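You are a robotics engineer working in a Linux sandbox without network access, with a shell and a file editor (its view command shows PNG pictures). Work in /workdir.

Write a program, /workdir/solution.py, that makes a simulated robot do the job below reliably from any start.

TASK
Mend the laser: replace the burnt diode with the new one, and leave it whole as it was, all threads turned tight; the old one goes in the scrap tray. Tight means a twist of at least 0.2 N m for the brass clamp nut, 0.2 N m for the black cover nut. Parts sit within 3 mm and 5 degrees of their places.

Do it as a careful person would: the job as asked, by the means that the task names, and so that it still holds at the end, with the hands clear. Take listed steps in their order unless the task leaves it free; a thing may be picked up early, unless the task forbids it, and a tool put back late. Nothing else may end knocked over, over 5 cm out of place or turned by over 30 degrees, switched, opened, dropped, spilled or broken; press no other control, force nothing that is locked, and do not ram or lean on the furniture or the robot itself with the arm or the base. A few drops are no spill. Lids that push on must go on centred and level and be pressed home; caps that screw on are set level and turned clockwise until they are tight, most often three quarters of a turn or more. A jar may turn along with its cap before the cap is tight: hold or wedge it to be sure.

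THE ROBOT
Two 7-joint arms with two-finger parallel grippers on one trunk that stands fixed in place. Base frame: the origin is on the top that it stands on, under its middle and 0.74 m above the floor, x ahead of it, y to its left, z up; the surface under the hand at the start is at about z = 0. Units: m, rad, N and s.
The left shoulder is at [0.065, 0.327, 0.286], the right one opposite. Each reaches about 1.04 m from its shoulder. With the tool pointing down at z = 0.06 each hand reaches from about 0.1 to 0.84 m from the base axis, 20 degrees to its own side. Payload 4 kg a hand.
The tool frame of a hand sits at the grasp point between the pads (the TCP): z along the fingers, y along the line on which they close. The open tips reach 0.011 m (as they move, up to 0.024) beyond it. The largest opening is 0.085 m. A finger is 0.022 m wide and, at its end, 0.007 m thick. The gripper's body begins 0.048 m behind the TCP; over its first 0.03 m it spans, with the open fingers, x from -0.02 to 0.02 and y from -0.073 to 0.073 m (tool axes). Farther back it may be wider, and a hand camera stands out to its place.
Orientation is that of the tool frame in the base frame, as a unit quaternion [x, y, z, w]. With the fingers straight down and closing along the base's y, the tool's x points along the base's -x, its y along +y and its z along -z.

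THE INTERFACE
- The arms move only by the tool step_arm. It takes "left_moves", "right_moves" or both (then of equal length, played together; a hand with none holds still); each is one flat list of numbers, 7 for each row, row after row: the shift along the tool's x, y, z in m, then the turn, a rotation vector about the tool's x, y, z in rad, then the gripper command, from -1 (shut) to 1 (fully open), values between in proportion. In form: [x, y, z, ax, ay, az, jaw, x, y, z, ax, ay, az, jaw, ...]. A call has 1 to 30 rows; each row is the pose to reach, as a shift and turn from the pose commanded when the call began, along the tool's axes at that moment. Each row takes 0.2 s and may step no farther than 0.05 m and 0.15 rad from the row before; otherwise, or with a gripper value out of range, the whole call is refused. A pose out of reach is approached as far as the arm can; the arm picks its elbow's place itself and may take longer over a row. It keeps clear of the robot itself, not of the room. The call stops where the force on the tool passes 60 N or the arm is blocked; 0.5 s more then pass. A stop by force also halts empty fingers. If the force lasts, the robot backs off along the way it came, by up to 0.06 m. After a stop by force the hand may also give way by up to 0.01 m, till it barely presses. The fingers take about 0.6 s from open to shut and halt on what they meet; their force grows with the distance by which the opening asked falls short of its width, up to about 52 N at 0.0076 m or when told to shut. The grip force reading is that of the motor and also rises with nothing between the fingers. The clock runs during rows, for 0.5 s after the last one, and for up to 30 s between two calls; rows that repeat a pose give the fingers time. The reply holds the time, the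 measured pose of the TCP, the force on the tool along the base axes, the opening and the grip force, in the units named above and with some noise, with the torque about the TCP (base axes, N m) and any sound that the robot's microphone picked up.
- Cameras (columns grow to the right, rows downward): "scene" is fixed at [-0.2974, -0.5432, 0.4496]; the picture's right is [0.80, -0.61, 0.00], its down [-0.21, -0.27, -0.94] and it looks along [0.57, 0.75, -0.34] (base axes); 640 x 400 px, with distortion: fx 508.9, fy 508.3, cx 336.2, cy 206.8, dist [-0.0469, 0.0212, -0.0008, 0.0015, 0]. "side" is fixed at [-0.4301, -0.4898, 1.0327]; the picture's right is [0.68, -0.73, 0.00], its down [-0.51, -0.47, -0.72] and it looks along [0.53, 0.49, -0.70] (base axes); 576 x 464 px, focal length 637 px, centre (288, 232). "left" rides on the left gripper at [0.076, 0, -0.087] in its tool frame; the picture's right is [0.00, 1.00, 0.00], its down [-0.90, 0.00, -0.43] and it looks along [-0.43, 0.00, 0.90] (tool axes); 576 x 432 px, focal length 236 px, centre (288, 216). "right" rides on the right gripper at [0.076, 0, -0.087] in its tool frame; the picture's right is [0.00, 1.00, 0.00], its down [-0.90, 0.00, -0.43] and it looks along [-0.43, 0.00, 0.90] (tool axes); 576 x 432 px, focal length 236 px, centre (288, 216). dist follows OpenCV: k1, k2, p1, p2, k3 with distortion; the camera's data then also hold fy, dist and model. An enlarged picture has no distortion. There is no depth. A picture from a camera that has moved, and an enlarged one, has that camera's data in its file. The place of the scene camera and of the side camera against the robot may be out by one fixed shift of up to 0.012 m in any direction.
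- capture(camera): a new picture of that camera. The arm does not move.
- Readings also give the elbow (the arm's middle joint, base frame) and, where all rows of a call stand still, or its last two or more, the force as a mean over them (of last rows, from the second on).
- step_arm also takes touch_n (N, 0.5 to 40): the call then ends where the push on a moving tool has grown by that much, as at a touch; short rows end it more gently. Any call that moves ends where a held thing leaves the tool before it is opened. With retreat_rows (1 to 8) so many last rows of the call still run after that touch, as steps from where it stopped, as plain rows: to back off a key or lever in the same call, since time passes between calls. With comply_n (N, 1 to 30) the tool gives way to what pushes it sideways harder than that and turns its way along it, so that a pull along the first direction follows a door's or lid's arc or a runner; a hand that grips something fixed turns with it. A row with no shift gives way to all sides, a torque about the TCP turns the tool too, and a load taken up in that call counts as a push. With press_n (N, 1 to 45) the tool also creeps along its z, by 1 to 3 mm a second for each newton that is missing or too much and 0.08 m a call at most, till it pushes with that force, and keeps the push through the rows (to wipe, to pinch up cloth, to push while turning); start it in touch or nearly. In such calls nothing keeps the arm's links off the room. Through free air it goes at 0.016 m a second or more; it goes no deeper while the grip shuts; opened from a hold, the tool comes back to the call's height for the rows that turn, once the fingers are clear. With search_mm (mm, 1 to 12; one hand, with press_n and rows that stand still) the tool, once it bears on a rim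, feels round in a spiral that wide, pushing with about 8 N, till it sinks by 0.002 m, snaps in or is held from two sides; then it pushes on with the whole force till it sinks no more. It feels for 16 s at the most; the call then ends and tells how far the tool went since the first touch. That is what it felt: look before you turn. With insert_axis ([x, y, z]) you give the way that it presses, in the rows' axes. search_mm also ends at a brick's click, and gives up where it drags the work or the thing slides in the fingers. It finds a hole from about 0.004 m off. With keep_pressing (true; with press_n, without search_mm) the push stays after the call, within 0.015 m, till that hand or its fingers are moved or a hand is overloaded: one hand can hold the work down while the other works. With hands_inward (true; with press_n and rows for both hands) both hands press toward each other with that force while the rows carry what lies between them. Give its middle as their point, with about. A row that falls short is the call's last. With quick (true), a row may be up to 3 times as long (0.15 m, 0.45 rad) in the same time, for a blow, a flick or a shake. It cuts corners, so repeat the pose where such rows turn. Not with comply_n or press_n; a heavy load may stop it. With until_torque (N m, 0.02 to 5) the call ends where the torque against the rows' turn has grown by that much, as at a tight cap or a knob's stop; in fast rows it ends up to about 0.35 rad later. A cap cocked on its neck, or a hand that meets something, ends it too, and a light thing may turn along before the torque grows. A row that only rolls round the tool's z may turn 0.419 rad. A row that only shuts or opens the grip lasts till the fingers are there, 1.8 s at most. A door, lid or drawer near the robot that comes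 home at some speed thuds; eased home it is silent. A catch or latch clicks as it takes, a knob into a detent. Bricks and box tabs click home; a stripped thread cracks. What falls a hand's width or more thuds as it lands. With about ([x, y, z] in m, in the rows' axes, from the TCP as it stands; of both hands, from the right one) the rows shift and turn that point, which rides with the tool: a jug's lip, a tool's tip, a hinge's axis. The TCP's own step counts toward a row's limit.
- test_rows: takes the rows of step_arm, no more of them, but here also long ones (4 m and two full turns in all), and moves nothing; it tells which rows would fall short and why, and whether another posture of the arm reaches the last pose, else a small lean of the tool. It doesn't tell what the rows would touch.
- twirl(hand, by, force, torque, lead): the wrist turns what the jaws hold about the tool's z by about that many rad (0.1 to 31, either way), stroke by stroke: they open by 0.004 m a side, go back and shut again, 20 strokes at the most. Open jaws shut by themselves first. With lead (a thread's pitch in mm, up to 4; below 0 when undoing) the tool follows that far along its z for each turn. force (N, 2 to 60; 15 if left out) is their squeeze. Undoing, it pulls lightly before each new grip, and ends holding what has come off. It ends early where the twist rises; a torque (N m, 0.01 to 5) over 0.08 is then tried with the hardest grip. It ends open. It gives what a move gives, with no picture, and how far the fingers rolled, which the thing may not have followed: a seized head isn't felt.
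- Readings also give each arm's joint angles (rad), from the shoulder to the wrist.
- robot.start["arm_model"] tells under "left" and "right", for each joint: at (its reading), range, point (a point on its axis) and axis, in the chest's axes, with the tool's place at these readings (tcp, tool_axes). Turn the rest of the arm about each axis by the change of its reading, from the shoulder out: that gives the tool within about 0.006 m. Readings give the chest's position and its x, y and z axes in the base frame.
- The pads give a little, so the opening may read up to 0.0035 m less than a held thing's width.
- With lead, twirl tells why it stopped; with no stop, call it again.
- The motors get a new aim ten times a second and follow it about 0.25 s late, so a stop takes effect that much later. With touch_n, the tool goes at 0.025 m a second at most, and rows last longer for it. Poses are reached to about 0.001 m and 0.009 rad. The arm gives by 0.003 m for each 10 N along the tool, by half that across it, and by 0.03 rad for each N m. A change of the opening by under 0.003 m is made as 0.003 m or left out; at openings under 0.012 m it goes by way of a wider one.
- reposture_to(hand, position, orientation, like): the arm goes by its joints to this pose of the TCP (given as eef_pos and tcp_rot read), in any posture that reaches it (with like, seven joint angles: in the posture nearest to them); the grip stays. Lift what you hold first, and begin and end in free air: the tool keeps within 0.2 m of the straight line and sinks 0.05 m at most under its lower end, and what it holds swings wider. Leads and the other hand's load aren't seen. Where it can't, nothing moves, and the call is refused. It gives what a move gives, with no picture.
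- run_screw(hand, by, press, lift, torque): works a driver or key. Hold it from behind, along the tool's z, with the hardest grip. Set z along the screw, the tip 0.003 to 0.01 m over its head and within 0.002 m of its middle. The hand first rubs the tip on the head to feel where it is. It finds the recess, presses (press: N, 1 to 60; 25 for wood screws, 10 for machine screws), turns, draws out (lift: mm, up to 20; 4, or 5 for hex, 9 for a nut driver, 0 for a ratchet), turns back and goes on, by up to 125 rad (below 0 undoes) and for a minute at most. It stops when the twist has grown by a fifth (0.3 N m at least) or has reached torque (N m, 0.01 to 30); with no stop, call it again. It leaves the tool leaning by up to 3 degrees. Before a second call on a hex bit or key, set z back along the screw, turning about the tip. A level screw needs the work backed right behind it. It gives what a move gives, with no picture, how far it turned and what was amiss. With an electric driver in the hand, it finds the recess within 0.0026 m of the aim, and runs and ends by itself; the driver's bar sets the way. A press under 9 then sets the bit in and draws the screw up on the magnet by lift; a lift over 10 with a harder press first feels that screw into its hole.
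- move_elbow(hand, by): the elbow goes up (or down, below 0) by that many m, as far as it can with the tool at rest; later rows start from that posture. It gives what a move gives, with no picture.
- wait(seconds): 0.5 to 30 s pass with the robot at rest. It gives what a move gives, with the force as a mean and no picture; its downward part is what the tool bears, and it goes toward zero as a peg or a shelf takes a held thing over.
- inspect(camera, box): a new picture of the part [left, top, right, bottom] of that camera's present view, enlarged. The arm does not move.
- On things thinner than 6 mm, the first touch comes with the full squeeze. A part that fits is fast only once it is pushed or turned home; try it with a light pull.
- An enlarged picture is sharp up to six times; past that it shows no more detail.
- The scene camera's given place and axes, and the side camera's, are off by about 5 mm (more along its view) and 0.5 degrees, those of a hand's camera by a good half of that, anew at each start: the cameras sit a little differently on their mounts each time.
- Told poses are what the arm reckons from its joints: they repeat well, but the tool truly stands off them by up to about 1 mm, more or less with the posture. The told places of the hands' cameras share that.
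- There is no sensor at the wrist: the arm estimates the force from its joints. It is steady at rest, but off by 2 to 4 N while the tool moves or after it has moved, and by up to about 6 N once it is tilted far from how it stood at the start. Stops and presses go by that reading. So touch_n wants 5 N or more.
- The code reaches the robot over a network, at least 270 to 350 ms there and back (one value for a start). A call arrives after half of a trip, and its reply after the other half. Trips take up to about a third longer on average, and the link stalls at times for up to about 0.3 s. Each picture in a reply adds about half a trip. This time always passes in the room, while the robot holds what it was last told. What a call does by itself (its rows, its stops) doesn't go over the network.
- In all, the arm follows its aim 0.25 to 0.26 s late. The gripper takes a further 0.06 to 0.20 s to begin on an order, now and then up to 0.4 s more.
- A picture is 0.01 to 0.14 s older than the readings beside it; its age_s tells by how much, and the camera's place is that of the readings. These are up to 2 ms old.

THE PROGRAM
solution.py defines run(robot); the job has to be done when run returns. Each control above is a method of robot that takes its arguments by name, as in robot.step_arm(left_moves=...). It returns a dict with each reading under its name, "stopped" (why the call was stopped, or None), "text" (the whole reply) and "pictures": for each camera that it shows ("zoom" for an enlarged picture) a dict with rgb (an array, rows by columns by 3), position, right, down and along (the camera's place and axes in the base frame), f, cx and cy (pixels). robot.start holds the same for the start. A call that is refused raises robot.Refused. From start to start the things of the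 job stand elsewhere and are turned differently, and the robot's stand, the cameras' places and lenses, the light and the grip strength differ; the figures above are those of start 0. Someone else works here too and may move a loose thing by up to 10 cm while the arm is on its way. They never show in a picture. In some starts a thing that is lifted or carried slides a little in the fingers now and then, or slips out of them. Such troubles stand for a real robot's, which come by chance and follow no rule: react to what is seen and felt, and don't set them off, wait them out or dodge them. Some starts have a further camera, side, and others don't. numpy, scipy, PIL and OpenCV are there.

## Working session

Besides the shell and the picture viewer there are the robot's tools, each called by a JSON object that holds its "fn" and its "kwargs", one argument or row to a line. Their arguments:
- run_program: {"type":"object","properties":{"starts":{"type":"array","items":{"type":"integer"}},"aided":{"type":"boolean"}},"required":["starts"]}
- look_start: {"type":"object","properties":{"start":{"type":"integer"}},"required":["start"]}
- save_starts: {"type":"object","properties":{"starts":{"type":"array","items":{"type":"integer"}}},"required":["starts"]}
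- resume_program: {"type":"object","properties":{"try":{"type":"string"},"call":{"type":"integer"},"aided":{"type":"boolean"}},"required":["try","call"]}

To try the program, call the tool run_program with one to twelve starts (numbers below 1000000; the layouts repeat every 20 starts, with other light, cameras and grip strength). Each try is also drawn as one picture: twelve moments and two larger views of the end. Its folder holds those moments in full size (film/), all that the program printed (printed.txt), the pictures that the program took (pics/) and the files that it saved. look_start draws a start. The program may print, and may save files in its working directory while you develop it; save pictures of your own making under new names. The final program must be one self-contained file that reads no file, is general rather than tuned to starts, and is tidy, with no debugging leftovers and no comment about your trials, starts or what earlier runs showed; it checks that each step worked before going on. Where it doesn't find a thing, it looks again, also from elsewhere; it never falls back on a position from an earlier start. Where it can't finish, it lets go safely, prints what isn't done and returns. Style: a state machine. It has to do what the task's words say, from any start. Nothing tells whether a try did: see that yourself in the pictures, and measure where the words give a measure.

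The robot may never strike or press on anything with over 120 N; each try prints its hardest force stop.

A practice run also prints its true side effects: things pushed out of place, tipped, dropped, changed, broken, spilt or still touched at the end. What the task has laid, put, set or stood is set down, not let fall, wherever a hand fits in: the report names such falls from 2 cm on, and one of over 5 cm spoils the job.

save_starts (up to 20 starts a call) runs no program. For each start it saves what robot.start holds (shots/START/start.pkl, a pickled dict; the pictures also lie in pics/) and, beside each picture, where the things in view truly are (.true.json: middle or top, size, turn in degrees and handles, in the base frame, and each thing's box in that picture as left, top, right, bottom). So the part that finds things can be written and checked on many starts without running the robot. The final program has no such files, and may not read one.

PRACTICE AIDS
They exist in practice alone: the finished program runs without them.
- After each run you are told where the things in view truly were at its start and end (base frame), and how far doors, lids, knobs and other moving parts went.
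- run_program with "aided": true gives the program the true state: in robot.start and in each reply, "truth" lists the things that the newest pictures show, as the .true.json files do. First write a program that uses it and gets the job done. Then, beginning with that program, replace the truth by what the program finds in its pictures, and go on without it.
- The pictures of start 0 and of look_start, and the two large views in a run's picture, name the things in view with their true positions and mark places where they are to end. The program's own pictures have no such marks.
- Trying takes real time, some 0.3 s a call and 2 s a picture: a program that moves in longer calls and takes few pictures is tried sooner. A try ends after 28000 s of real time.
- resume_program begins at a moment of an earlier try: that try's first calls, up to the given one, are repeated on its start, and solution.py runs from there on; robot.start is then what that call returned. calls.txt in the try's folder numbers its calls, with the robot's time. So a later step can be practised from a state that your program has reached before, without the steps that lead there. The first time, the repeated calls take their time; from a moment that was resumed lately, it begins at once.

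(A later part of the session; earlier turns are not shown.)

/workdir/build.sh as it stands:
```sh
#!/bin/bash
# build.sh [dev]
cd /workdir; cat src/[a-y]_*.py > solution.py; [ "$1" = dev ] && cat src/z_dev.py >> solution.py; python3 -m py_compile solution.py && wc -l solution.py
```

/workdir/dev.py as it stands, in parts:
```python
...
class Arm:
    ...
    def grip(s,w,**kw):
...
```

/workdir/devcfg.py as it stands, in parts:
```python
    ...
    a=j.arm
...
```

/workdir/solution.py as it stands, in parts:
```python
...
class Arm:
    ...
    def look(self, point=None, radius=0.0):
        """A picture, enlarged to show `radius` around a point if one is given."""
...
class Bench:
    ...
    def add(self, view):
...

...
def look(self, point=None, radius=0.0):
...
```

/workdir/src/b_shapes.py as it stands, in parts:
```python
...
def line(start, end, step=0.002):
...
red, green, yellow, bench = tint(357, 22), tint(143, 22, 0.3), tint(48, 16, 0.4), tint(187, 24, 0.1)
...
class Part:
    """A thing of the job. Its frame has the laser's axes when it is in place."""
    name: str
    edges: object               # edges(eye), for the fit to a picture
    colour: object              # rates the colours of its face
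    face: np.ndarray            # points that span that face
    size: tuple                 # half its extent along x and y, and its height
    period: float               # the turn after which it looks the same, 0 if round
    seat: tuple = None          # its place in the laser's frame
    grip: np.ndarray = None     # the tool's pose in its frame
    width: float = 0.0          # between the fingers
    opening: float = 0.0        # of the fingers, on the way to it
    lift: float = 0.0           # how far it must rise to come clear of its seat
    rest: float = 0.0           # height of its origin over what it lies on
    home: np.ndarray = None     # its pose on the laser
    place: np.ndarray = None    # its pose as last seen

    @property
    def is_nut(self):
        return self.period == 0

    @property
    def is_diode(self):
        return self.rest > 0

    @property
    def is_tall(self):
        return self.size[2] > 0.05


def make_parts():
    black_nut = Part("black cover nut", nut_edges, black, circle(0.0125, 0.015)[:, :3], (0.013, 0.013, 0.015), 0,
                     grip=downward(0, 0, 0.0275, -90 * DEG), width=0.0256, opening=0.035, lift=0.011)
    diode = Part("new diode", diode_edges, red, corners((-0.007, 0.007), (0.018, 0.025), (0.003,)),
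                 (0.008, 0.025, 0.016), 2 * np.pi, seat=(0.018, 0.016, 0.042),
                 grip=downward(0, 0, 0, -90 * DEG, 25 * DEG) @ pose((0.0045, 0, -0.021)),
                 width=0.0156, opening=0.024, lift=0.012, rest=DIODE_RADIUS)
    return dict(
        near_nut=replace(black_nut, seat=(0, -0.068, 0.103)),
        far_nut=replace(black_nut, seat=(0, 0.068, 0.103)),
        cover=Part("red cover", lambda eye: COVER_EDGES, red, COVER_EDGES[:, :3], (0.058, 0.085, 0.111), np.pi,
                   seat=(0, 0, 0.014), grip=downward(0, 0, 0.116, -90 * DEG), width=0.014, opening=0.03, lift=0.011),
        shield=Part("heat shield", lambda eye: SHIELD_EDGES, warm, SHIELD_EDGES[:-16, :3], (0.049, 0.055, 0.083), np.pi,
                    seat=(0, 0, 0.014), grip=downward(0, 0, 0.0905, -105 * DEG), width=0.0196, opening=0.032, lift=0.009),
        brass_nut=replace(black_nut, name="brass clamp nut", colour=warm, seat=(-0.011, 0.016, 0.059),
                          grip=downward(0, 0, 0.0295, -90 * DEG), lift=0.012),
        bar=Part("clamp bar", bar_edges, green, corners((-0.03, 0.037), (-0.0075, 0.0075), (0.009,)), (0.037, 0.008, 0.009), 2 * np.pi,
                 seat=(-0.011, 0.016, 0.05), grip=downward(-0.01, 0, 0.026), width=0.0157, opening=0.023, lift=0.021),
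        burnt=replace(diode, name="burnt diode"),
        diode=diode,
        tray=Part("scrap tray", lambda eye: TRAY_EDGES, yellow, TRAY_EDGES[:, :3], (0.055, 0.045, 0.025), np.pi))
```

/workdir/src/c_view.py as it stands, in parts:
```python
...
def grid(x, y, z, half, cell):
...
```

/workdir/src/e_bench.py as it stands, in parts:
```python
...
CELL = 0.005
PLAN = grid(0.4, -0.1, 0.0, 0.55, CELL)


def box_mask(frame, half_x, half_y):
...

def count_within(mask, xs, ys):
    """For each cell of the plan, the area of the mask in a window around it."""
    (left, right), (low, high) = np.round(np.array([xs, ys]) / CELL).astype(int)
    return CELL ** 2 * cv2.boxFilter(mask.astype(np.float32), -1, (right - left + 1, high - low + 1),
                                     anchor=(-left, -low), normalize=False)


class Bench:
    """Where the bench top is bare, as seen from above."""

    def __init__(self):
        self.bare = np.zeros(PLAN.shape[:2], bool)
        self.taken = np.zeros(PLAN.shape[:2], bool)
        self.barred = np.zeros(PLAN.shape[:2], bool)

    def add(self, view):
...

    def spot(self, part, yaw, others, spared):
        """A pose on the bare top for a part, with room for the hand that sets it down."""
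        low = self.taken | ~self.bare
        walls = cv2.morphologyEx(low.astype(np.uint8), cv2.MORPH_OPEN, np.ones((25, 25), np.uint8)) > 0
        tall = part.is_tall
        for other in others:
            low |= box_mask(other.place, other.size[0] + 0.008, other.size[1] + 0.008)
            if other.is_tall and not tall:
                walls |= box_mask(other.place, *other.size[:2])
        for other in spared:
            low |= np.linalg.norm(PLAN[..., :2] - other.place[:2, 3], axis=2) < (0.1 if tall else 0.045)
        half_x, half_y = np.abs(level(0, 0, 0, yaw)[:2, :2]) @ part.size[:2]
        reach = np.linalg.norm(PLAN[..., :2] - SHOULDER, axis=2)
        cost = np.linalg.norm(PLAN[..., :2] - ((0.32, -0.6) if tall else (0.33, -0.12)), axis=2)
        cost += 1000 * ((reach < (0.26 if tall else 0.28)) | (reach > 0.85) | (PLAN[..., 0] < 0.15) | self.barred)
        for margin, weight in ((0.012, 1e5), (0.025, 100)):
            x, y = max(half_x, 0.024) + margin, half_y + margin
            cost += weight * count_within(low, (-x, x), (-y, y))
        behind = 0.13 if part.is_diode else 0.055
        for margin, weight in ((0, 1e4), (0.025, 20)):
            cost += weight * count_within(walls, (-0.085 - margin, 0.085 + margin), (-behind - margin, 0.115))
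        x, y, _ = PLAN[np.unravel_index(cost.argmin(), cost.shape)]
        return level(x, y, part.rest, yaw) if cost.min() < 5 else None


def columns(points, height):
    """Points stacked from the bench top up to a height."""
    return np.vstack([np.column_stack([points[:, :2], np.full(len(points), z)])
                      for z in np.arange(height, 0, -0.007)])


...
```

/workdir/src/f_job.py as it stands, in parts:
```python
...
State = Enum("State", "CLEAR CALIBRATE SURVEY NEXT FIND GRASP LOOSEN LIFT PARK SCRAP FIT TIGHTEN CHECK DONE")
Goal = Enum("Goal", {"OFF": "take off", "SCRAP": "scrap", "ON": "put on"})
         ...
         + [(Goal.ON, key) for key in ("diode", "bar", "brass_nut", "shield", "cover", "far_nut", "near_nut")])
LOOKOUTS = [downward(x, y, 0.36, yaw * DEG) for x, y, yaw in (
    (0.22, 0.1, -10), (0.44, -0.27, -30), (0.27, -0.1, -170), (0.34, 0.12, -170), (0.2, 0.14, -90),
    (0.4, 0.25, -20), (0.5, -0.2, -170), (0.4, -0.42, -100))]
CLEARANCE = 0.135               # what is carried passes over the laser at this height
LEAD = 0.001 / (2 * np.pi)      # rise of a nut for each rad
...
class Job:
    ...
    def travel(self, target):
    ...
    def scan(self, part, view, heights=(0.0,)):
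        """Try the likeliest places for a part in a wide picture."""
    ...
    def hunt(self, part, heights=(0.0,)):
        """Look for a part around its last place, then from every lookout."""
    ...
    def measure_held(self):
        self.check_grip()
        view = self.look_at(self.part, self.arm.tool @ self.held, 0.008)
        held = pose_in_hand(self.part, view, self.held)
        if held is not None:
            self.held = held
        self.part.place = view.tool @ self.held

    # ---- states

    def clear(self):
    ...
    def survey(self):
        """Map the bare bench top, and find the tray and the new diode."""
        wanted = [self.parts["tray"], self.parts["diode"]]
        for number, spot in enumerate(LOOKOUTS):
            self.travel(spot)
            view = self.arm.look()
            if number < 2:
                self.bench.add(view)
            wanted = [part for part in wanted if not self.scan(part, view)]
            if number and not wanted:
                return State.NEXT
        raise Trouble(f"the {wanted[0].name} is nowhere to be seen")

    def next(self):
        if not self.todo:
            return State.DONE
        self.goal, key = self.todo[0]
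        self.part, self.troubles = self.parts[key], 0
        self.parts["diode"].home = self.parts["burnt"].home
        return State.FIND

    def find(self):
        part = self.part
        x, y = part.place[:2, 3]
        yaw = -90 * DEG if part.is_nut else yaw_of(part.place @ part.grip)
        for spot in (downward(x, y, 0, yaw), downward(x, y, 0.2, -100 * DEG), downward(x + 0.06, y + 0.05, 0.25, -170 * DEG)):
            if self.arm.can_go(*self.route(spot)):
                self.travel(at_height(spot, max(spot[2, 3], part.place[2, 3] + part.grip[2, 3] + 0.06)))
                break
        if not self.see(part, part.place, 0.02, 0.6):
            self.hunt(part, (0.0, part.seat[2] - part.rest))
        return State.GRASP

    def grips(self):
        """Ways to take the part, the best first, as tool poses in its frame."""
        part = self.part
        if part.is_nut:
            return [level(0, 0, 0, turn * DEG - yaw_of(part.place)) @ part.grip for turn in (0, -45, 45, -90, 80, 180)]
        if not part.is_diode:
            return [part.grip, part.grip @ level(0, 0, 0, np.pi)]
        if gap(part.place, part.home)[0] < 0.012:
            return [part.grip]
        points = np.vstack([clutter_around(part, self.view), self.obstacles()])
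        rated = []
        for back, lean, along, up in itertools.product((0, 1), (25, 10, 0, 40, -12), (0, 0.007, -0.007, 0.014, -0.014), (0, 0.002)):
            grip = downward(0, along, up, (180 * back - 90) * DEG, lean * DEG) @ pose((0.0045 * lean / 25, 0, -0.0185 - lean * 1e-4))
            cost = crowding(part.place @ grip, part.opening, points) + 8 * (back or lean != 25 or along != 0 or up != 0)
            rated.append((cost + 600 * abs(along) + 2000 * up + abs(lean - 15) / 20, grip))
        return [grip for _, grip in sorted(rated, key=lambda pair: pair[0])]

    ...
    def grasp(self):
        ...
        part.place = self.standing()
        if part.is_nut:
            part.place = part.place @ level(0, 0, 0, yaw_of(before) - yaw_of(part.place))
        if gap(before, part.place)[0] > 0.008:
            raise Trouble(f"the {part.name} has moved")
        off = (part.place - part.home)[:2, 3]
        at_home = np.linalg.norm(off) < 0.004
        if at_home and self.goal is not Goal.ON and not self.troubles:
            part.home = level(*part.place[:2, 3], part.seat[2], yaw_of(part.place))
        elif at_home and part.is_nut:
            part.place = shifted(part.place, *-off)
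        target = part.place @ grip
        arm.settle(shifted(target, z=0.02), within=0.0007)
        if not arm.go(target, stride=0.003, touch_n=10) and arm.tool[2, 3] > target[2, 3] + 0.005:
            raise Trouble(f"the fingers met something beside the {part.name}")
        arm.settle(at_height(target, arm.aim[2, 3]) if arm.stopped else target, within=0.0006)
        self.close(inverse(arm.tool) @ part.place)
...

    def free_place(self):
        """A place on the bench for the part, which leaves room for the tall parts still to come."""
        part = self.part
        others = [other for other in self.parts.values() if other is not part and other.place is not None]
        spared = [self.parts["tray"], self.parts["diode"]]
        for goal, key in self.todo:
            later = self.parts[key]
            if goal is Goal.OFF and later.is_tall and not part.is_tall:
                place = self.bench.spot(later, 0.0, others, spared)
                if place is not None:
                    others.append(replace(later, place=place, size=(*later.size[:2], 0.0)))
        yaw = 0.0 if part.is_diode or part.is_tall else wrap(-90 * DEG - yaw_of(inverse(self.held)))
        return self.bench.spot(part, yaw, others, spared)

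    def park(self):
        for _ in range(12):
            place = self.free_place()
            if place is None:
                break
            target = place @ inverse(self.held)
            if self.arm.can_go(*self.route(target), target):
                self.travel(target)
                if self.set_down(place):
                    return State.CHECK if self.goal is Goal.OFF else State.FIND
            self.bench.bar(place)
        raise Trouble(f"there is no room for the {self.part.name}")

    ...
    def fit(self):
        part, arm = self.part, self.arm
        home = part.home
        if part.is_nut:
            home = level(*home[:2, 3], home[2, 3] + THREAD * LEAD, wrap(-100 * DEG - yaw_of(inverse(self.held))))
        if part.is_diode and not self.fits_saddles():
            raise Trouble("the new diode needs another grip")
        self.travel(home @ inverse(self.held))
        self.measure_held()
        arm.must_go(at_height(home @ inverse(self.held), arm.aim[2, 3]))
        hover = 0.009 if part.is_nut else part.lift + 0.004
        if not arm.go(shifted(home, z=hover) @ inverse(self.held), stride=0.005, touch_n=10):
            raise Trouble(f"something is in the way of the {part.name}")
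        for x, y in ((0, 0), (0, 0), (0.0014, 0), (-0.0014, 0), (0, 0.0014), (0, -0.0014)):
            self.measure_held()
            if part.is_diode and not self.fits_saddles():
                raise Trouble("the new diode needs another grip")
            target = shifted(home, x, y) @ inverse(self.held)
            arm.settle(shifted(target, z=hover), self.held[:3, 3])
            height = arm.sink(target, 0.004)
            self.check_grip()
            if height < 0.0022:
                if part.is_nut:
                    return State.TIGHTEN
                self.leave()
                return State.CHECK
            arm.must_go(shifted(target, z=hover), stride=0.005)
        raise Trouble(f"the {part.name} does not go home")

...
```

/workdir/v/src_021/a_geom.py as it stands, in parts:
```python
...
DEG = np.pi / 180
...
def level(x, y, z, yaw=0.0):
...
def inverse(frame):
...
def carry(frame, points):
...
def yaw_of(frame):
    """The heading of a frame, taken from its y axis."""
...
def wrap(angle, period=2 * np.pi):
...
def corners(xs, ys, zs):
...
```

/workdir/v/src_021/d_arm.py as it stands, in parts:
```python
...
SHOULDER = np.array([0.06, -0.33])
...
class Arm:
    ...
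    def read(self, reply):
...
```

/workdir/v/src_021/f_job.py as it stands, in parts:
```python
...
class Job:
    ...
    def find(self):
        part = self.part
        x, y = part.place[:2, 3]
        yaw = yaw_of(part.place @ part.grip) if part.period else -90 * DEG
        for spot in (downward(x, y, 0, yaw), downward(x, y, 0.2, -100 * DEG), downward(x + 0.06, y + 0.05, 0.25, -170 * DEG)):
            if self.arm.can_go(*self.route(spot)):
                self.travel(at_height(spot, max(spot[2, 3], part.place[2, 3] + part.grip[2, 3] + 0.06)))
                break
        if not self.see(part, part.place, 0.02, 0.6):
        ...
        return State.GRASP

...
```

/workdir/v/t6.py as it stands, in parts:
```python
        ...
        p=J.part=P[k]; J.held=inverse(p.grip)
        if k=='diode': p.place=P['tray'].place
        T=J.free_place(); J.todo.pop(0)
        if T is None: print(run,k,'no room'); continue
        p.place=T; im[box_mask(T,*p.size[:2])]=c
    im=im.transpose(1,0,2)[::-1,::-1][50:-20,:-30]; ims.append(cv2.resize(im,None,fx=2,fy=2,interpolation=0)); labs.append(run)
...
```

```bash
cd /workdir && rm devcfg.py && python3 - <<'E'
def sub(f, a, b, n=1):
    s=open(f).read(); assert s.count(a)>=1, (f,a); assert n==0 or s.count(a)==n, (f,a,s.count(a)); open(f,'w').write(s.replace(a,b))
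def between(f, a, b, new):
    s=open(f).read(); i=s.index(a); j=s.index(b,i); open(f,'w').write(s[:i]+new+s[j:])
f='src/e_bench.py'
sub(f,'''PLAN = grid(0.4, -0.1, 0.0, 0.55, CELL)
''','''PLAN = grid(0.4, -0.1, 0.0, 0.55, CELL)
HAND = corners((-0.045, 0.105), (-0.075, 0.075), (-0.06, -0.2))     # with its camera, in the tool frame
''')
between(f,"def count_within(","class Bench",'''def area_under(mask, points, margin):
    """For each cell of the plan, the area of the mask under a box around these points, set there."""
    low = np.round((points[:, :2].min(axis=0) - margin) / CELL).astype(int)
    high = np.round((points[:, :2].max(axis=0) + margin) / CELL).astype(int)
    return CELL ** 2 * cv2.boxFilter(mask.astype(np.float32), -1, tuple(high - low + 1), anchor=tuple(-low), normalize=False)


''')
between(f,"    def spot(self","def columns(",'''    def spot(self, part, grips, others):
        """A pose on the bare top for a part, with room for the hand in each of these grips, or None."""
        low = self.taken | ~self.bare
        walls = cv2.morphologyEx(low.astype(np.uint8), cv2.MORPH_OPEN, np.ones((25, 25), np.uint8)) > 0
        for other in others:
            low |= box_mask(other.place, other.size[0] + 0.005, other.size[1] + 0.005)
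            if other.is_tall and not part.is_tall:
                walls |= box_mask(other.place, *other.size[:2])
            if other.spare:
                low |= np.linalg.norm(PLAN[..., :2] - other.place[:2, 3], axis=2) < other.spare * (1 if part.is_tall else 0.4)
        reach = np.linalg.norm(PLAN[..., :2] - SHOULDER, axis=2)
        base = np.linalg.norm(PLAN[..., :2] - ((0.32, -0.6) if part.is_tall else (0.33, -0.12)), axis=2)
        base += 1000 * ((reach < 0.265) | (reach > 0.69) | (PLAN[..., 0] < 0.15) | self.barred)
        half = part.opening / 2 + 0.008
        foot = np.vstack([corners((-part.size[0], part.size[0]), (-part.size[1], part.size[1]), (0,))]
                         + [carry(grip, corners((-0.011, 0.011), (-half, half), (0.02,))) for grip in grips])
        hand = np.vstack([carry(grip, HAND) for grip in grips])
        best, least = None, 5.0
        for yaw in np.arange(4) * 90 * DEG:
            turn = level(0, 0, 0, yaw)
            cost = (base + 0.04 * abs(wrap(yaw_of(turn @ grips[0]) + 90 * DEG))
                    + 1e5 * area_under(low, carry(turn, foot), 0.012) + 60 * area_under(low, carry(turn, foot), 0.022)
                    + 1e4 * area_under(walls, carry(turn, hand), 0.01) + 15 * area_under(walls, carry(turn, hand), 0.03))
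            if cost.min() < least:
                x, y, _ = PLAN[np.unravel_index(cost.argmin(), cost.shape)]
                best, least = level(x, y, part.rest, yaw), cost.min()
        return best


''')
f='src/b_shapes.py'
sub(f,'''    home: np.ndarray = None ''','''    spare: float = 0.0          # room to be left around it on the bench
    home: np.ndarray = None ''')
sub(f,"        diode=diode,\n","        diode=replace(diode, spare=0.1),\n")
sub(f,"(0.055, 0.045, 0.025), np.pi))","(0.055, 0.045, 0.025), np.pi, spare=0.1))")
f='src/f_job.py'
between(f,"    def free_place(self):","    def park(self):",'''    def free_place(self):
        """A place on the bench for the held part; if it can be, one that the harder parts will not need."""
        part = self.part
        others = [other for other in self.parts.values() if other is not part and other.place is not None]
        kept = []
        for goal, key in NEED_ROOM:
            later = self.parts[key]
            if later is part:
                break
            if (goal, key) in self.todo:
                grips = [later.grip] + [level(0, 0, 0, np.pi) @ later.grip] * later.is_diode
                place = self.bench.spot(later, grips, others + kept)
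                kept += [replace(later, place=place, spare=0.0)] * (place is not None)
        grips = [part.grip, inverse(self.held)]
        flat = [replace(later, size=(*later.size[:2], 0.0)) for later in kept]
        place = self.bench.spot(part, grips, others + flat)
        return self.bench.spot(part, grips, others) if place is None else place

''')
sub(f,"LOOKOUTS = [",'''NEED_ROOM = [(Goal.OFF, "cover"), (Goal.OFF, "shield"), (Goal.ON, "diode"), (Goal.OFF, "bar"), (Goal.OFF, "brass_nut")]
LOOKOUTS = [''')
sub(f,"(0.4, 0.25, -20)","(0.33, 0.2, -20)")
sub(f,"        yaw = -90 * DEG if part.is_nut else yaw_of(part.place @ part.grip)\n","        yaw = yaw_of(part.place @ part.grip)\n")
sub(f,"return [level(0, 0, 0, turn * DEG - yaw_of(part.place)) @ part.grip for turn","return [level(0, 0, 0, turn * DEG) @ part.grip for turn")
sub(f,'''        self.held = held
        self.held[1, 3] = 0.0
''','''        self.held = held
        self.held[1, 3] = 0.0
        if self.part.is_nut:
            self.held[:3, :3] = self.part.grip[:3, :3].T
''')
sub(f,"THREAD * LEAD, wrap(-100 * DEG - yaw_of(inverse(self.held))))","THREAD * LEAD, -10 * DEG)")
sub(f,'''            part.home = level(*part.place[:2, 3], part.seat[2], yaw_of(part.place))''','''            part.home = level(*part.place[:2, 3], part.seat[2], yaw_of(part.place))''')
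sub('v/t6.py',"if k=='diode': p.place=P['tray'].place","if k=='diode': J.held=inverse(level(0,0,0,np.pi)@p.grip)")
sub('v/t6.py',"p.place=T; im[box_mask(T,*p.size[:2])]=c","p.place=T; im[box_mask(T,*p.size[:2])]=c; q=[tuple(np.round((carry(T@p.grip,(d,0,0))[:2]-PLAN[0,0,:2])/CELL).astype(int)) for d in (0,0.06)]; cv2.line(im,*q,c)")
E
time python3 v/t6.py $(for i in 0 1 2 3 4 5 6 7 8 9 10 11; do echo 020_start$i; done)
```

```text
020_start4 diode no room
real	0m7.194s
user	0m7.298s
sys	0m0.105s
```

View /workdir/v/a.jpg

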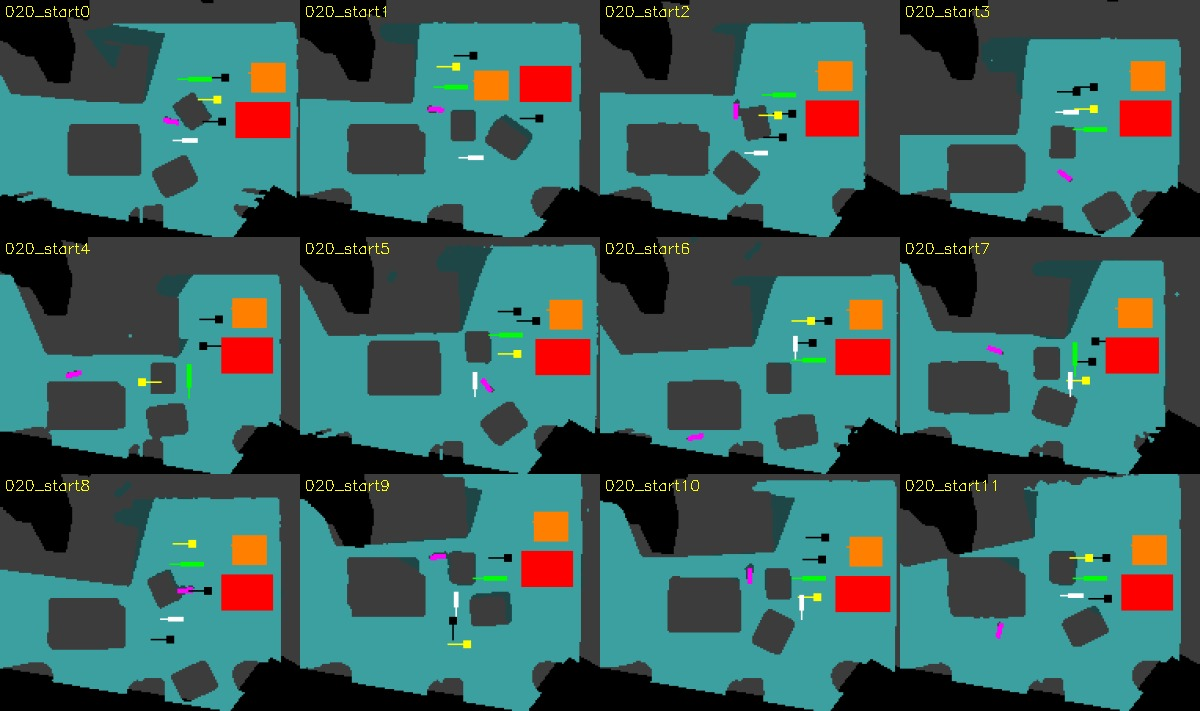

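```bash
cd /workdir && python3 - <<'E'
def between(f, a, b, new):
    s=open(f).read(); i=s.index(a); j=s.index(b,i); open(f,'w').write(s[:i]+new+s[j:])
between('src/f_job.py','''        for number, spot in enumerate(LOOKOUTS):''',"    def next(self):",'''        for spot in LOOKOUTS[:2]:
            self.travel(spot)
            view = self.arm.look()
            self.bench.add(view)
            wanted = [part for part in wanted if not self.scan(part, view)]
        for part in wanted:
            self.hunt(part)
        return State.NEXT

''')
E
./build.sh dev; python3 -m pyflakes solution.py 2>/dev/null | head
```

```text
1346 solution.py
```

{"fn": "run_program", "kwargs": {
  "starts": [0,3,4,8],
  "aided": true
}}

```text
start 0: the program ran to its end; ended at 1677 s after 1008 calls; force stops 0; side effects: none; picture: runs/023_start0/film.png
truly, at the start (base frame, m): diode middle [0.314, -0.091, 0.008], turned -100.0 degrees; red laser cover middle [0.21, 0.12, 0.07], turned -90.0 degrees; black cover nut middle [0.21, 0.188, 0.11], turned -90.0 degrees; black cover nut middle [0.21, 0.052, 0.11], turned -90.0 degrees; scrap tray top [0.14, -0.095, 0.004], turned 117.0 degrees; laser leaflet middle [0.481, 0.195, 0.133], turned -95.0 degrees; diode keeper middle [0.346, -0.158, 0.01], turned -57.0 degrees; scrap tray middle [0.14, -0.095, 0.013], turned -63.0 degrees
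truly, at the end (base frame, m): diode middle [0.228, 0.136, 0.042], turned -90.0 degrees; red laser cover middle [0.209, 0.12, 0.07], turned -90.0 degrees; black cover nut middle [0.21, 0.188, 0.11], turned -81.0 degrees; black cover nut middle [0.21, 0.052, 0.11], turned -90.0 degrees; burnt diode middle [0.145, -0.086, 0.012], turned 72.0 degrees; scrap tray top [0.14, -0.095, 0.004], turned 117.0 degrees; scrap tray middle [0.14, -0.095, 0.013], turned -63.0 degrees; diode keeper middle [0.346, -0.158, 0.01], turned -57.0 degrees; laser leaflet middle [0.544, 0.199, 0.133], turned -88.0 degrees
park: stopped in row 7 (right hand): the held thing left the tool; the commanded pose is now the measured one
grasp: a pose was out of reach
grasp: the black cover nut is not in the fingers
grasp: the black cover nut is no longer there
grasp: the black cover nut is not in the fingers
grasp: the black cover nut has moved
grasp: the clamp bar is no longer there
the laser is mended
time 1676.5 calls 1008 pics 127 cpu 38

start 3: the program ran to its end; ended at 260 s after 200 calls; force stops 0; side effects: none; picture: runs/023_start3/film.png
truly, at the start (base frame, m): diode middle [0.147, -0.071, 0.008], turned 54.0 degrees; red laser cover middle [0.16, 0.17, 0.07], turned -90.0 degrees; black cover nut middle [0.16, 0.238, 0.11], turned -90.0 degrees; black cover nut middle [0.16, 0.102, 0.11], turned -90.0 degrees; scrap tray top [0.035, -0.196, 0.004], turned 121.0 degrees; laser leaflet middle [0.367, 0.288, 0.133], turned -90.0 degrees; diode keeper middle [0.25, -0.065, 0.01], turned -90.0 degrees
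truly, at the end (base frame, m): diode middle [0.147, -0.071, 0.008], turned 54.0 degrees; red laser cover middle [0.16, 0.17, 0.07], turned -90.0 degrees; black cover nut middle [0.16, 0.238, 0.11], turned -90.0 degrees; black cover nut middle [0.41, -0.11, 0.008], turned -45.0 degrees; scrap tray top [0.035, -0.196, 0.004], turned 121.0 degrees; laser leaflet middle [0.367, 0.288, 0.133], turned -90.0 degrees; diode keeper middle [0.25, -0.065, 0.01], turned -90.0 degrees
grasp: the black cover nut is out of reach
grasp: the black cover nut is out of reach
grasp: the black cover nut is out of reach
grasp: the black cover nut is out of reach
grasp: the black cover nut is out of reach
grasp: the black cover nut is out of reach
grasp: the black cover nut is out of reach
grasp: the black cover nut is out of reach
not done: take off the black cover nut
not done: take off the red cover
not done: take off the heat shield
not done: take off the brass clamp nut
not done: take off the clamp bar
not done: scrap the burnt diode
not done: put on the new diode
not done: put on the clamp bar
not done: put on the brass clamp nut
not done: put on the heat shield
not done: put on the red cover
not done: put on the black cover nut
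not done: put on the black cover nut
time 259.5 calls 200 pics 23 cpu 13

start 4: the program ran to its end; ended at 393 s after 240 calls; force stops 0; side effects: none; picture: runs/023_start4/film.png
truly, at the start (base frame, m): diode middle [0.264, 0.217, 0.008], turned 101.0 degrees; red laser cover middle [0.16, 0.17, 0.07], turned -90.0 degrees; black cover nut middle [0.16, 0.238, 0.11], turned -90.0 degrees; black cover nut middle [0.16, 0.102, 0.11], turned -90.0 degrees; scrap tray top [0.119, -0.073, 0.004], turned 97.0 degrees; laser leaflet middle [0.419, 0.09, 0.133], turned -91.0 degrees; diode keeper middle [0.25, -0.065, 0.01], turned -90.0 degrees; scrap tray middle [0.119, -0.073, 0.013], turned -83.0 degrees
truly, at the end (base frame, m): diode middle [0.264, 0.217, 0.008], turned 101.0 degrees; red laser cover middle [0.16, 0.17, 0.07], turned -90.0 degrees; black cover nut middle [0.16, 0.238, 0.11], turned -90.0 degrees; black cover nut middle [0.441, -0.244, 0.013], turned -89.0 degrees; scrap tray top [0.119, -0.073, 0.004], turned 97.0 degrees; laser leaflet middle [0.419, 0.09, 0.133], turned -91.0 degrees; diode keeper middle [0.25, -0.065, 0.01], turned -90.0 degrees
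check: the black cover nut is not where it was put
grasp: the black cover nut is no longer there
grasp: the black cover nut is no longer there
grasp: the black cover nut is no longer there
grasp: the black cover nut is no longer there
grasp: the black cover nut has moved
grasp: the black cover nut is no longer there
find: a pose was out of reach
not done: take off the black cover nut
not done: take off the black cover nut
not done: take off the red cover
not done: take off the heat shield
not done: take off the brass clamp nut
not done: take off the clamp bar
not done: scrap the burnt diode
not done: put on the new diode
not done: put on the clamp bar
not done: put on the brass clamp nut
not done: put on the heat shield
not done: put on the red cover
not done: put on the black cover nut
not done: put on the black cover nut
time 392.9 calls 240 pics 66 cpu 23

start 8: the program ran to its end; ended at 991 s after 594 calls; force stops 0; side effects: none; picture: runs/023_start8/film.png
truly, at the start (base frame, m): diode middle [0.329, -0.135, 0.012], turned -82.0 degrees; red laser cover middle [0.21, 0.17, 0.07], turned -90.0 degrees; black cover nut middle [0.21, 0.238, 0.11], turned -90.0 degrees; black cover nut middle [0.21, 0.102, 0.11], turned -90.0 degrees; scrap tray top [0.045, -0.154, 0.004], turned 115.0 degrees; laser leaflet middle [0.464, 0.234, 0.133], turned -98.0 degrees; diode keeper middle [0.333, -0.068, 0.01], turned -66.0 degrees
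truly, at the end (base frame, m): diode middle [0.26, -0.144, 0.008], turned -90.0 degrees; green clamp bar middle [0.195, -0.103, 0.005], turned -180.0 degrees; copper heat shield middle [0.512, -0.17, 0.042], turned 0.0 degrees; red laser cover middle [0.446, -0.333, 0.056], turned -90.0 degrees; brass clamp nut middle [0.301, -0.21, 0.008], turned -44.0 degrees; black cover nut middle [0.331, -0.265, 0.008], turned -46.0 degrees; black cover nut middle [0.392, -0.206, 0.008], turned -43.0 degrees; burnt diode middle [0.038, -0.145, 0.012], turned 95.0 degrees; scrap tray top [0.045, -0.154, 0.004], turned 115.0 degrees; diode keeper middle [0.333, -0.068, 0.01], turned -66.0 degrees; scrap tray middle [0.045, -0.154, 0.013], turned -65.0 degrees
grasp: the new diode is no longer there
fit: the new diode needs another grip
fit: the new diode needs another grip
fit: the new diode needs another grip
fit: the new diode needs another grip
fit: the new diode needs another grip
fit: the new diode needs another grip
fit: the new diode needs another grip
not done: put on the new diode
not done: put on the clamp bar
not done: put on the brass clamp nut
not done: put on the heat shield
not done: put on the red cover
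not done: put on the black cover nut
not done: put on the black cover nut
time 990.8 calls 594 pics 63 cpu 36
```

```bash
cd /workdir; grep -v "roll \|pull " runs/023_start0/log.txt | cut -c1-200 | sed -n 1,125p
```

```text
[0 0] CLEAR  at (374.3,-32.9,340.7|y-0.0 t180.0) w 0.0853
[2 5] CALIBRATE  at (374.7,-33.1,360.3|y-0.0 t180.0) w 0.0853
[6 7]   see#2 red cover (207.8,122.8,9.1|y0.3 t0.4)  [0.95] truth [0.21, 0.12, 0.07] -90.0 0
[18 28]   laser (209.6,119.8,0.0|y0.0 t0.0) mount [-0.5788  2.5433 -3.7471] [-0.2445 -0.3139  0.1943] 0.93 truth [0.21, 0.12, 0.07] -90.0 0
[18 28] SURVEY  at (197.1,122.7,209.8|y-169.9 t179.9) w 0.0853
[22 35]   see#8 scrap tray (139.3,-92.9,-0.6|y-63.0 t1.2)  [1.0] truth [0.14, -0.095, 0.013] -63.0 0
[23 35]   see#9 new diode (314.9,-91.6,6.5|y-10.3 t0.2)  [0.77] truth [0.314, -0.091, 0.008] -100.0 75
[25 48] NEXT  at (439.8,-269.7,359.3|y-30.0 t179.8) w 0.0853
[25 48] FIND black cover nut at (439.8,-269.7,359.3|y-30.0 t179.8) w 0.0853
[28 54]   see#11 black cover nut (209.6,51.7,103.0|y0.0 t0.1) off(-0.1,-0.1,-0.0|y0.0 t0.1) [1.0] truth [0.21, 0.052, 0.11] -90.0 0
[28 54] GRASP black cover nut at (209.1,52.4,190.3|y-90.0 t180.0) w 0.0853
[28 54]   standing (209.5,51.7,103.0|y0.0 t0.0) moved [-0.0026 -0.021   0.0139] [1.0]
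[33 58]   see#12 black cover nut (209.7,51.8,102.9|y0.0 t0.2) off(0.0,0.0,-0.1|y-0.0 t0.2) [0.96] truth [0.21, 0.052, 0.11] -90.0 0
[33 58]   standing (209.7,51.8,103.0|y0.0 t0.0) moved [0.0038 0.0051 0.0878] [0.96]
[37 65] LOOSEN black cover nut at (209.6,52.0,130.9|y-90.0 t179.5) w 0.0261
[90 184] LIFT black cover nut at (210.1,51.9,141.1|y48.7 t179.9) w 0.0252
[91 186] PARK black cover nut at (210.0,52.4,160.1|y48.7 t179.9) w 0.0252
[95 194]   held#13 black cover nut change(-0.1,0.2,3.2|y-0.0 t1.2) vs nominal(-0.1,-0.1,3.2|y-0.0 t1.2) [0.19, 0.91] w 0.0249
[102 203]   sink 0.2 lateral [ 0.3763 -0.018 ] [0.2, 1.7, 1.4]
[104 206] CHECK black cover nut at (315.5,-254.9,59.5|y-89.8 t179.0) w 0.0348
[105 206]   see#14 black cover nut (315.0,-255.5,-0.2|y0.1 t0.2)  [0.95] truth [0.315, -0.255, 0.008] -45.0 0
[105 206] NEXT black cover nut at (315.5,-254.9,59.5|y-89.8 t179.0) w 0.0348
[105 206] FIND black cover nut at (315.5,-254.9,59.5|y-89.8 t179.0) w 0.0348
[108 212]   see#15 black cover nut (209.7,187.7,103.1|y0.0 t0.1) off(0.1,-0.1,0.1|y-0.0 t0.1) [1.0] truth [0.21, 0.188, 0.11] -90.0 0
[108 212] GRASP black cover nut at (210.8,187.9,189.1|y-90.0 t179.5) w 0.0348
[108 212]   standing (209.7,187.6,103.0|y0.0 t0.0) moved [ 0.0077 -0.0577 -0.0839] [1.0]
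[113 216]   see#16 black cover nut (209.6,187.8,102.9|y0.0 t0.1) off(-0.0,0.0,-0.1|y-0.0 t0.1) [1.0] truth [0.21, 0.188, 0.11] -90.0 0
[113 216]   standing (209.6,187.8,103.0|y0.0 t0.0) moved [0.0023 0.0188 0.0986] [1.0]
[117 222] LOOSEN black cover nut at (209.8,188.1,130.6|y-90.0 t179.9) w 0.0261
[172 347] LIFT black cover nut at (210.2,188.2,141.1|y73.7 t179.8) w 0.0252
[173 349] PARK black cover nut at (209.9,187.7,160.0|y73.7 t179.8) w 0.0252
[175 352]     stop stopped in row 7 (right hand): the held thing left the tool; the comma [0.2294, 0.1002, 0.1627] [-0.8, 1.8, -1.0] [-0.11, -0.23, -0.03]
[175 352] PRINT park: stopped in row 7 (right hand): the held thing left the tool; the commanded pose is now the measured one
[176 353] FIND black cover nut at (229.4,100.2,164.6|y34.8 t179.9) w 0.0
[179 355]   see#17 black cover nut None guess (229.7,100.3,108.9|y124.6 t0.0)  [0.18, 0.29, 0.22, 0.37] truth [0.225, 0.153, 0.116] 127.0 90
[183 361]   see#19 black cover nut None guess (194.2,116.9,0.0|y-0.0 t0.0)  [0.31, 0.1, 0.31, 0.1] truth [0.225, 0.153, 0.116] 127.0 90
[184 361]   see#20 black cover nut None guess (191.2,61.4,0.0|y-0.0 t0.0)  [0.25, 0.07, 0.29, 0.07] truth [0.225, 0.153, 0.116] 127.0 90
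[185 361]   see#21 black cover nut None guess (213.7,142.4,0.0|y-0.0 t0.0)  [0.38, 0.26, 0.42, 0.24] truth [0.225, 0.153, 0.116] 127.0 90
[186 361]   see#22 black cover nut (454.0,148.9,-1.7|y-0.0 t3.0)  [0.48, 0.13, 0.51, 0.13] truth [0.225, 0.153, 0.116] 127.0 90
[186 361] GRASP black cover nut at (229.3,100.6,215.1|y-100.0 t179.7) w 0.0
[186 361]   standing (454.0,148.9,-1.7|y-0.0 t0.0) moved [0. 0. 0.] [0.43]
[190 372] PRINT grasp: a pose was out of reach
[191 375] FIND black cover nut at (455.4,150.3,154.3|y-89.8 t179.8) w 0.0348
[194 376]   see#23 black cover nut None guess (454.0,148.9,-1.7|y-0.0 t0.0)  [0.27, 0.1, 0.24, 0.1] truth [0.225, 0.153, 0.116] 127.0 90
[198 379]   see#25 black cover nut (236.1,162.0,109.6|y-1.1 t17.5)  [0.29, 0.29, 0.73] truth [0.225, 0.153, 0.116] 127.0 90
[198 379] GRASP black cover nut at (453.6,148.7,215.3|y-100.1 t179.7) w 0.0348
[198 379]   standing (236.1,162.0,109.6|y-1.1 t17.5) moved [0. 0. 0.] []
[203 386]   see#26 black cover nut (231.1,158.9,111.5|y-1.2 t3.9)  [0.49, 0.34, 0.53, 0.4] truth [0.225, 0.153, 0.116] 127.0 90
[203 386]   standing (231.1,158.9,111.5|y-1.2 t3.9) moved [0. 0. 0.] []
[207 393] PRINT grasp: the black cover nut is not in the fingers
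[208 394] FIND black cover nut at (229.6,159.3,165.4|y-91.3 t176.2) w 0.0151
[211 396]   see#27 black cover nut None guess (231.1,158.6,111.5|y-1.4 t0.0)  [0.32, 0.25, 0.28, 0.35] truth [0.231, 0.151, 0.175] 88.0 90
[215 399]   see#29 black cover nut None guess (192.8,91.4,0.0|y-0.0 t0.0)  [0.27, 0.15, 0.25, 0.12] truth [0.23, 0.15, 0.191] 79.0 90
[216 399]   see#30 black cover nut None guess (254.3,224.9,103.0|y-0.0 t0.0)  [0.32, 0.07, 0.46, 0.07] truth [0.23, 0.15, 0.191] 79.0 90
[220 406]   see#32 black cover nut None guess (255.9,-97.6,103.0|y-0.0 t0.0)  [0.37, 0.05, 0.32, 0.04] truth [0.315, -0.255, 0.008] -45.0 0
[221 406]   see#33 black cover nut None guess (299.4,-36.1,103.0|y-0.0 t0.0)  [0.36, 0.15, 0.43, 0.27] truth [0.239, 0.157, 0.191] 169.0 90
[222 406]   see#34 black cover nut None guess (338.4,146.9,0.0|y-0.0 t0.0)  [0.4, 0.19, 0.33, 0.21] truth [0.239, 0.157, 0.191] 169.0 90
[223 406]   see#35 black cover nut None guess (267.9,-58.6,103.0|y-0.0 t0.0)  [0.33, 0.14, 0.39, 0.11] truth [0.315, -0.255, 0.008] -45.0 0
[228 417]   see#37 black cover nut None guess (63.7,179.8,0.0|y-0.0 t0.0)  [0.39, 0.25, 0.46, 0.28] truth [0.223, 0.16, 0.191] -11.0 90
[229 417]   see#38 black cover nut None guess (314.2,-69.2,0.0|y-0.0 t0.0)  [0.29, 0.13, 0.35, 0.11] truth [0.315, -0.255, 0.008] -45.0 0
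[230 417]   see#39 black cover nut (152.5,165.3,102.9|y-0.0 t0.1)  [0.6, 0.0, 0.59, 0.0] truth [0.223, 0.16, 0.191] -11.0 90
[230 417] GRASP black cover nut at (230.6,158.7,214.6|y170.1 t179.6) w 0.0151
[230 417]   standing (152.5,164.0,103.0|y-0.0 t0.0) moved [-0.0224 -1.2537  0.0719] [0.55]
[235 427]   see#40 black cover nut None guess (152.5,164.0,103.0|y-0.0 t0.0)  [0.1, 0.17, 0.1, 0.14] truth [0.228, 0.193, 0.113] -41.0 37
[235 427] PRINT grasp: the black cover nut is no longer there
[236 429] FIND black cover nut at (152.7,164.1,165.4|y-90.0 t179.8) w 0.0351
[239 430]   see#41 black cover nut None guess (152.5,164.0,103.0|y-0.0 t0.0)  [0.08, 0.22, 0.06, 0.25] truth [0.228, 0.193, 0.113] -41.0 37
[243 433]   see#43 black cover nut None guess (228.2,194.9,103.0|y-0.0 t0.0)  [0.42, 0.14, 0.48, 0.12] truth [0.228, 0.193, 0.113] -41.0 37
[244 433]   see#44 black cover nut None guess (225.2,227.9,103.0|y-0.0 t0.0)  [0.3, 0.11, 0.33, 0.18] truth [0.228, 0.193, 0.113] -41.0 37
[245 433]   see#45 black cover nut None guess (22.7,319.4,0.0|y-0.0 t0.0)  [0.06, 0.01, 0.06, 0.02] truth [0.228, 0.193, 0.113] -41.0 37
[246 433]   see#46 black cover nut None guess (234.2,94.4,0.0|y-0.0 t0.0)  [0.32, 0.1, 0.34, 0.1] truth [0.228, 0.193, 0.113] -41.0 37
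[250 440]   see#48 black cover nut None guess (228.3,-97.1,103.0|y-0.0 t0.0)  [0.36, 0.06, 0.32, 0.05] truth [0.315, -0.255, 0.008] -45.0 0
[251 440]   see#49 black cover nut None guess (208.8,135.4,103.0|y-0.0 t0.0)  [0.29, 0.37, 0.32, 0.41] truth [0.228, 0.193, 0.113] -41.0 37
[252 440]   see#50 black cover nut None guess (132.3,205.9,103.0|y-0.0 t0.0)  [0.38, 0.1, 0.41, 0.14] truth [0.228, 0.193, 0.113] -41.0 37
[253 440]   see#51 black cover nut None guess (58.8,-106.1,0.0|y-0.0 t0.0)  [0.38, 0.15, 0.36, 0.14] truth [0.315, -0.255, 0.008] -45.0 0
[258 452]   see#53 black cover nut None guess (228.5,192.5,103.0|y-0.0 t0.0)  [0.4, 0.18, 0.44, 0.21] truth [0.228, 0.193, 0.113] -41.0 37
[259 452]   see#54 black cover nut None guess (201.5,128.0,0.0|y-0.0 t0.0)  [0.34, 0.1, 0.27, 0.08] truth [0.228, 0.193, 0.113] -41.0 37
[260 452]   see#55 black cover nut None guess (200.0,74.0,0.0|y-0.0 t0.0)  [0.25, 0.06, 0.25, 0.07] truth [0.228, 0.193, 0.113] -41.0 37
[261 452]   see#56 black cover nut None guess (224.0,222.5,0.0|y-0.0 t0.0)  [0.28, 0.16, 0.31, 0.16] truth [0.228, 0.193, 0.113] -41.0 37
[265 460]   see#58 black cover nut (227.8,194.4,118.1|y-0.0 t3.5)  [0.43, 0.1, 0.61, 0.12] truth [0.228, 0.193, 0.113] -41.0 37
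[265 460] GRASP black cover nut at (200.0,139.4,360.2|y-89.7 t179.9) w 0.0351
[265 460]   standing (227.8,194.4,118.1|y-0.0 t3.5) moved [0. 0. 0.] []
[270 466]   see#59 black cover nut (227.3,198.5,114.2|y0.2 t12.2)  [0.62, 0.08, 0.7, 0.08] truth [0.228, 0.193, 0.113] -41.0 37
[270 466]   standing (227.3,198.5,114.2|y0.2 t12.2) moved [0. 0. 0.] []
[274 473] PRINT grasp: the black cover nut is not in the fingers
[275 475] FIND black cover nut at (228.2,204.4,164.9|y-90.3 t167.9) w 0.0
[278 476]   see#60 black cover nut (220.2,180.6,115.0|y0.1 t4.4) off(10.6,-7.2,12.0|y0.0 t4.4) [0.63, 0.26, 0.74] truth [0.22, 0.168, 0.111] -44.0 0
[278 476] GRASP black cover nut at (227.2,197.7,201.4|y-90.2 t179.7) w 0.0
[278 476]   standing (220.2,180.6,115.0|y0.1 t4.4) moved [0. 0. 0.] []
[283 482]   see#61 black cover nut (219.7,169.3,104.9|y0.1 t2.3)  [0.59, 0.18, 1.0] truth [0.22, 0.168, 0.111] -44.0 0
[283 482]   standing (219.5,167.7,103.0|y0.1 t0.0) moved [-0.1833 -1.649  -1.8937] [1.0]
[283 482] PRINT grasp: the black cover nut has moved
[284 483] FIND black cover nut at (221.6,179.4,172.6|y-90.0 t175.6) w 0.0348
[287 485]   see#62 black cover nut (219.3,167.9,103.1|y0.1 t0.1)  [1.0] truth [0.22, 0.168, 0.111] -44.0 0
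[287 485] GRASP black cover nut at (220.0,167.3,190.7|y-89.8 t179.5) w 0.0348
[287 485]   standing (219.3,167.8,103.0|y0.1 t0.0) moved [ 0.0172 -0.086  -0.1351] [1.0]
[292 489]   see#63 black cover nut (219.4,167.7,103.0|y0.1 t0.2)  [1.0] truth [0.22, 0.168, 0.111] -44.0 0
[292 489]   standing (219.4,167.6,103.0|y0.1 t0.0) moved [ 0.0075 -0.047   0.0004] [1.0]
[297 497] LIFT black cover nut at (219.3,167.5,130.9|y-89.8 t179.6) w 0.0252
[298 499] PARK black cover nut at (219.6,168.0,149.7|y-89.8 t179.6) w 0.0252
[302 507]   held#64 black cover nut change(-0.3,0.1,0.0|y0.0 t0.0) vs nominal(-0.3,0.4,-0.2|y0.0 t0.0) [0.85] w 0.0252
[309 515]   sink 0.1 lateral [ 0.187  -0.0504] [0.7, 0.5, 1.3]
[311 518] CHECK black cover nut at (514.9,-180.5,62.6|y-89.8 t179.5) w 0.0351
[312 518]   see#65 black cover nut (515.5,-179.7,-0.2|y0.2 t0.2)  [0.92] truth [0.516, -0.18, 0.008] -45.0 0
[312 518] NEXT black cover nut at (514.9,-180.5,62.6|y-89.8 t179.5) w 0.0351
[312 518] FIND red cover at (514.9,-180.5,62.6|y-89.8 t179.5) w 0.0351
[315 525]   see#66 red cover (209.6,119.5,14.2|y0.0 t0.2) off(-0.1,-0.3,0.2|y-0.0 t0.2) [1.0] truth [0.21, 0.12, 0.07] -90.0 0
[315 525] GRASP red cover at (209.5,120.2,188.5|y-89.8 t179.5) w 0.0351
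[315 525]   standing (209.7,119.6,14.0|y0.0 t0.0) moved [ 0.1796  0.1816 -0.1777] [1.0]
[320 530]   see#67 red cover (209.3,119.6,14.3|y0.0 t0.3) off(-0.3,-0.2,0.3|y-0.0 t0.3) [1.0] truth [0.21, 0.12, 0.07] -90.0 0
[320 530]   standing (209.4,120.0,14.0|y-0.0 t0.0) moved [ 0.0733  0.4114 -0.284 ] [0.97]
[326 539] LIFT red cover at (209.2,119.5,129.8|y-89.8 t179.8) w 0.0139
[327 540] PARK red cover at (209.4,119.9,149.9|y-90.0 t179.8) w 0.0139
[331 548]   held#68 red cover change(-0.2,-1.3,-4.9|y-0.1 t1.0) vs nominal(-0.2,-0.7,-4.7|y-0.1 t0.9) [1.0, 1.0] w 0.0139
[338 558]   sink 0.5 lateral [-0.0887 -0.0001] [1.2, -0.3, -1.1]
[340 561] CHECK red cover at (320.6,-384.3,155.8|y-90.0 t179.7) w 0.0304
[341 561]   see#69 red cover (320.0,-385.6,0.0|y-0.1 t0.2)  [1.0] truth [0.32, -0.385, 0.056] -90.0 0
[341 561] NEXT red cover at (320.6,-384.3,155.8|y-90.0 t179.7) w 0.0304
[341 561] FIND heat shield at (320.6,-384.3,155.8|y-90.0 t179.7) w 0.0304
[344 567]   see#70 heat shield (210.2,119.7,14.6|y0.0 t0.0) off(0.6,-0.0,0.6|y-0.0 t0.0) [0.94] truth [0.21, 0.12, 0.056] -90.0 0
[344 567] GRASP heat shield at (209.9,120.5,165.0|y-105.2 t179.6) w 0.0304
[344 567]   standing (210.2,119.6,14.0|y0.0 t0.0) moved [-0.0573 -0.1351 -0.585 ] [0.94]
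[349 572]   see#71 heat shield (210.1,120.1,14.5|y0.0 t0.1) off(0.5,0.4,0.5|y-0.0 t0.1) [0.97] truth [0.21, 0.12, 0.056] -90.0 0
[349 572]   standing (210.1,120.0,14.0|y0.0 t0.0) moved [-0.0202 -0.1755 -0.4519] [0.95]
[357 583] LIFT heat shield at (210.5,120.0,105.0|y-104.7 t179.9) w 0.0191
```

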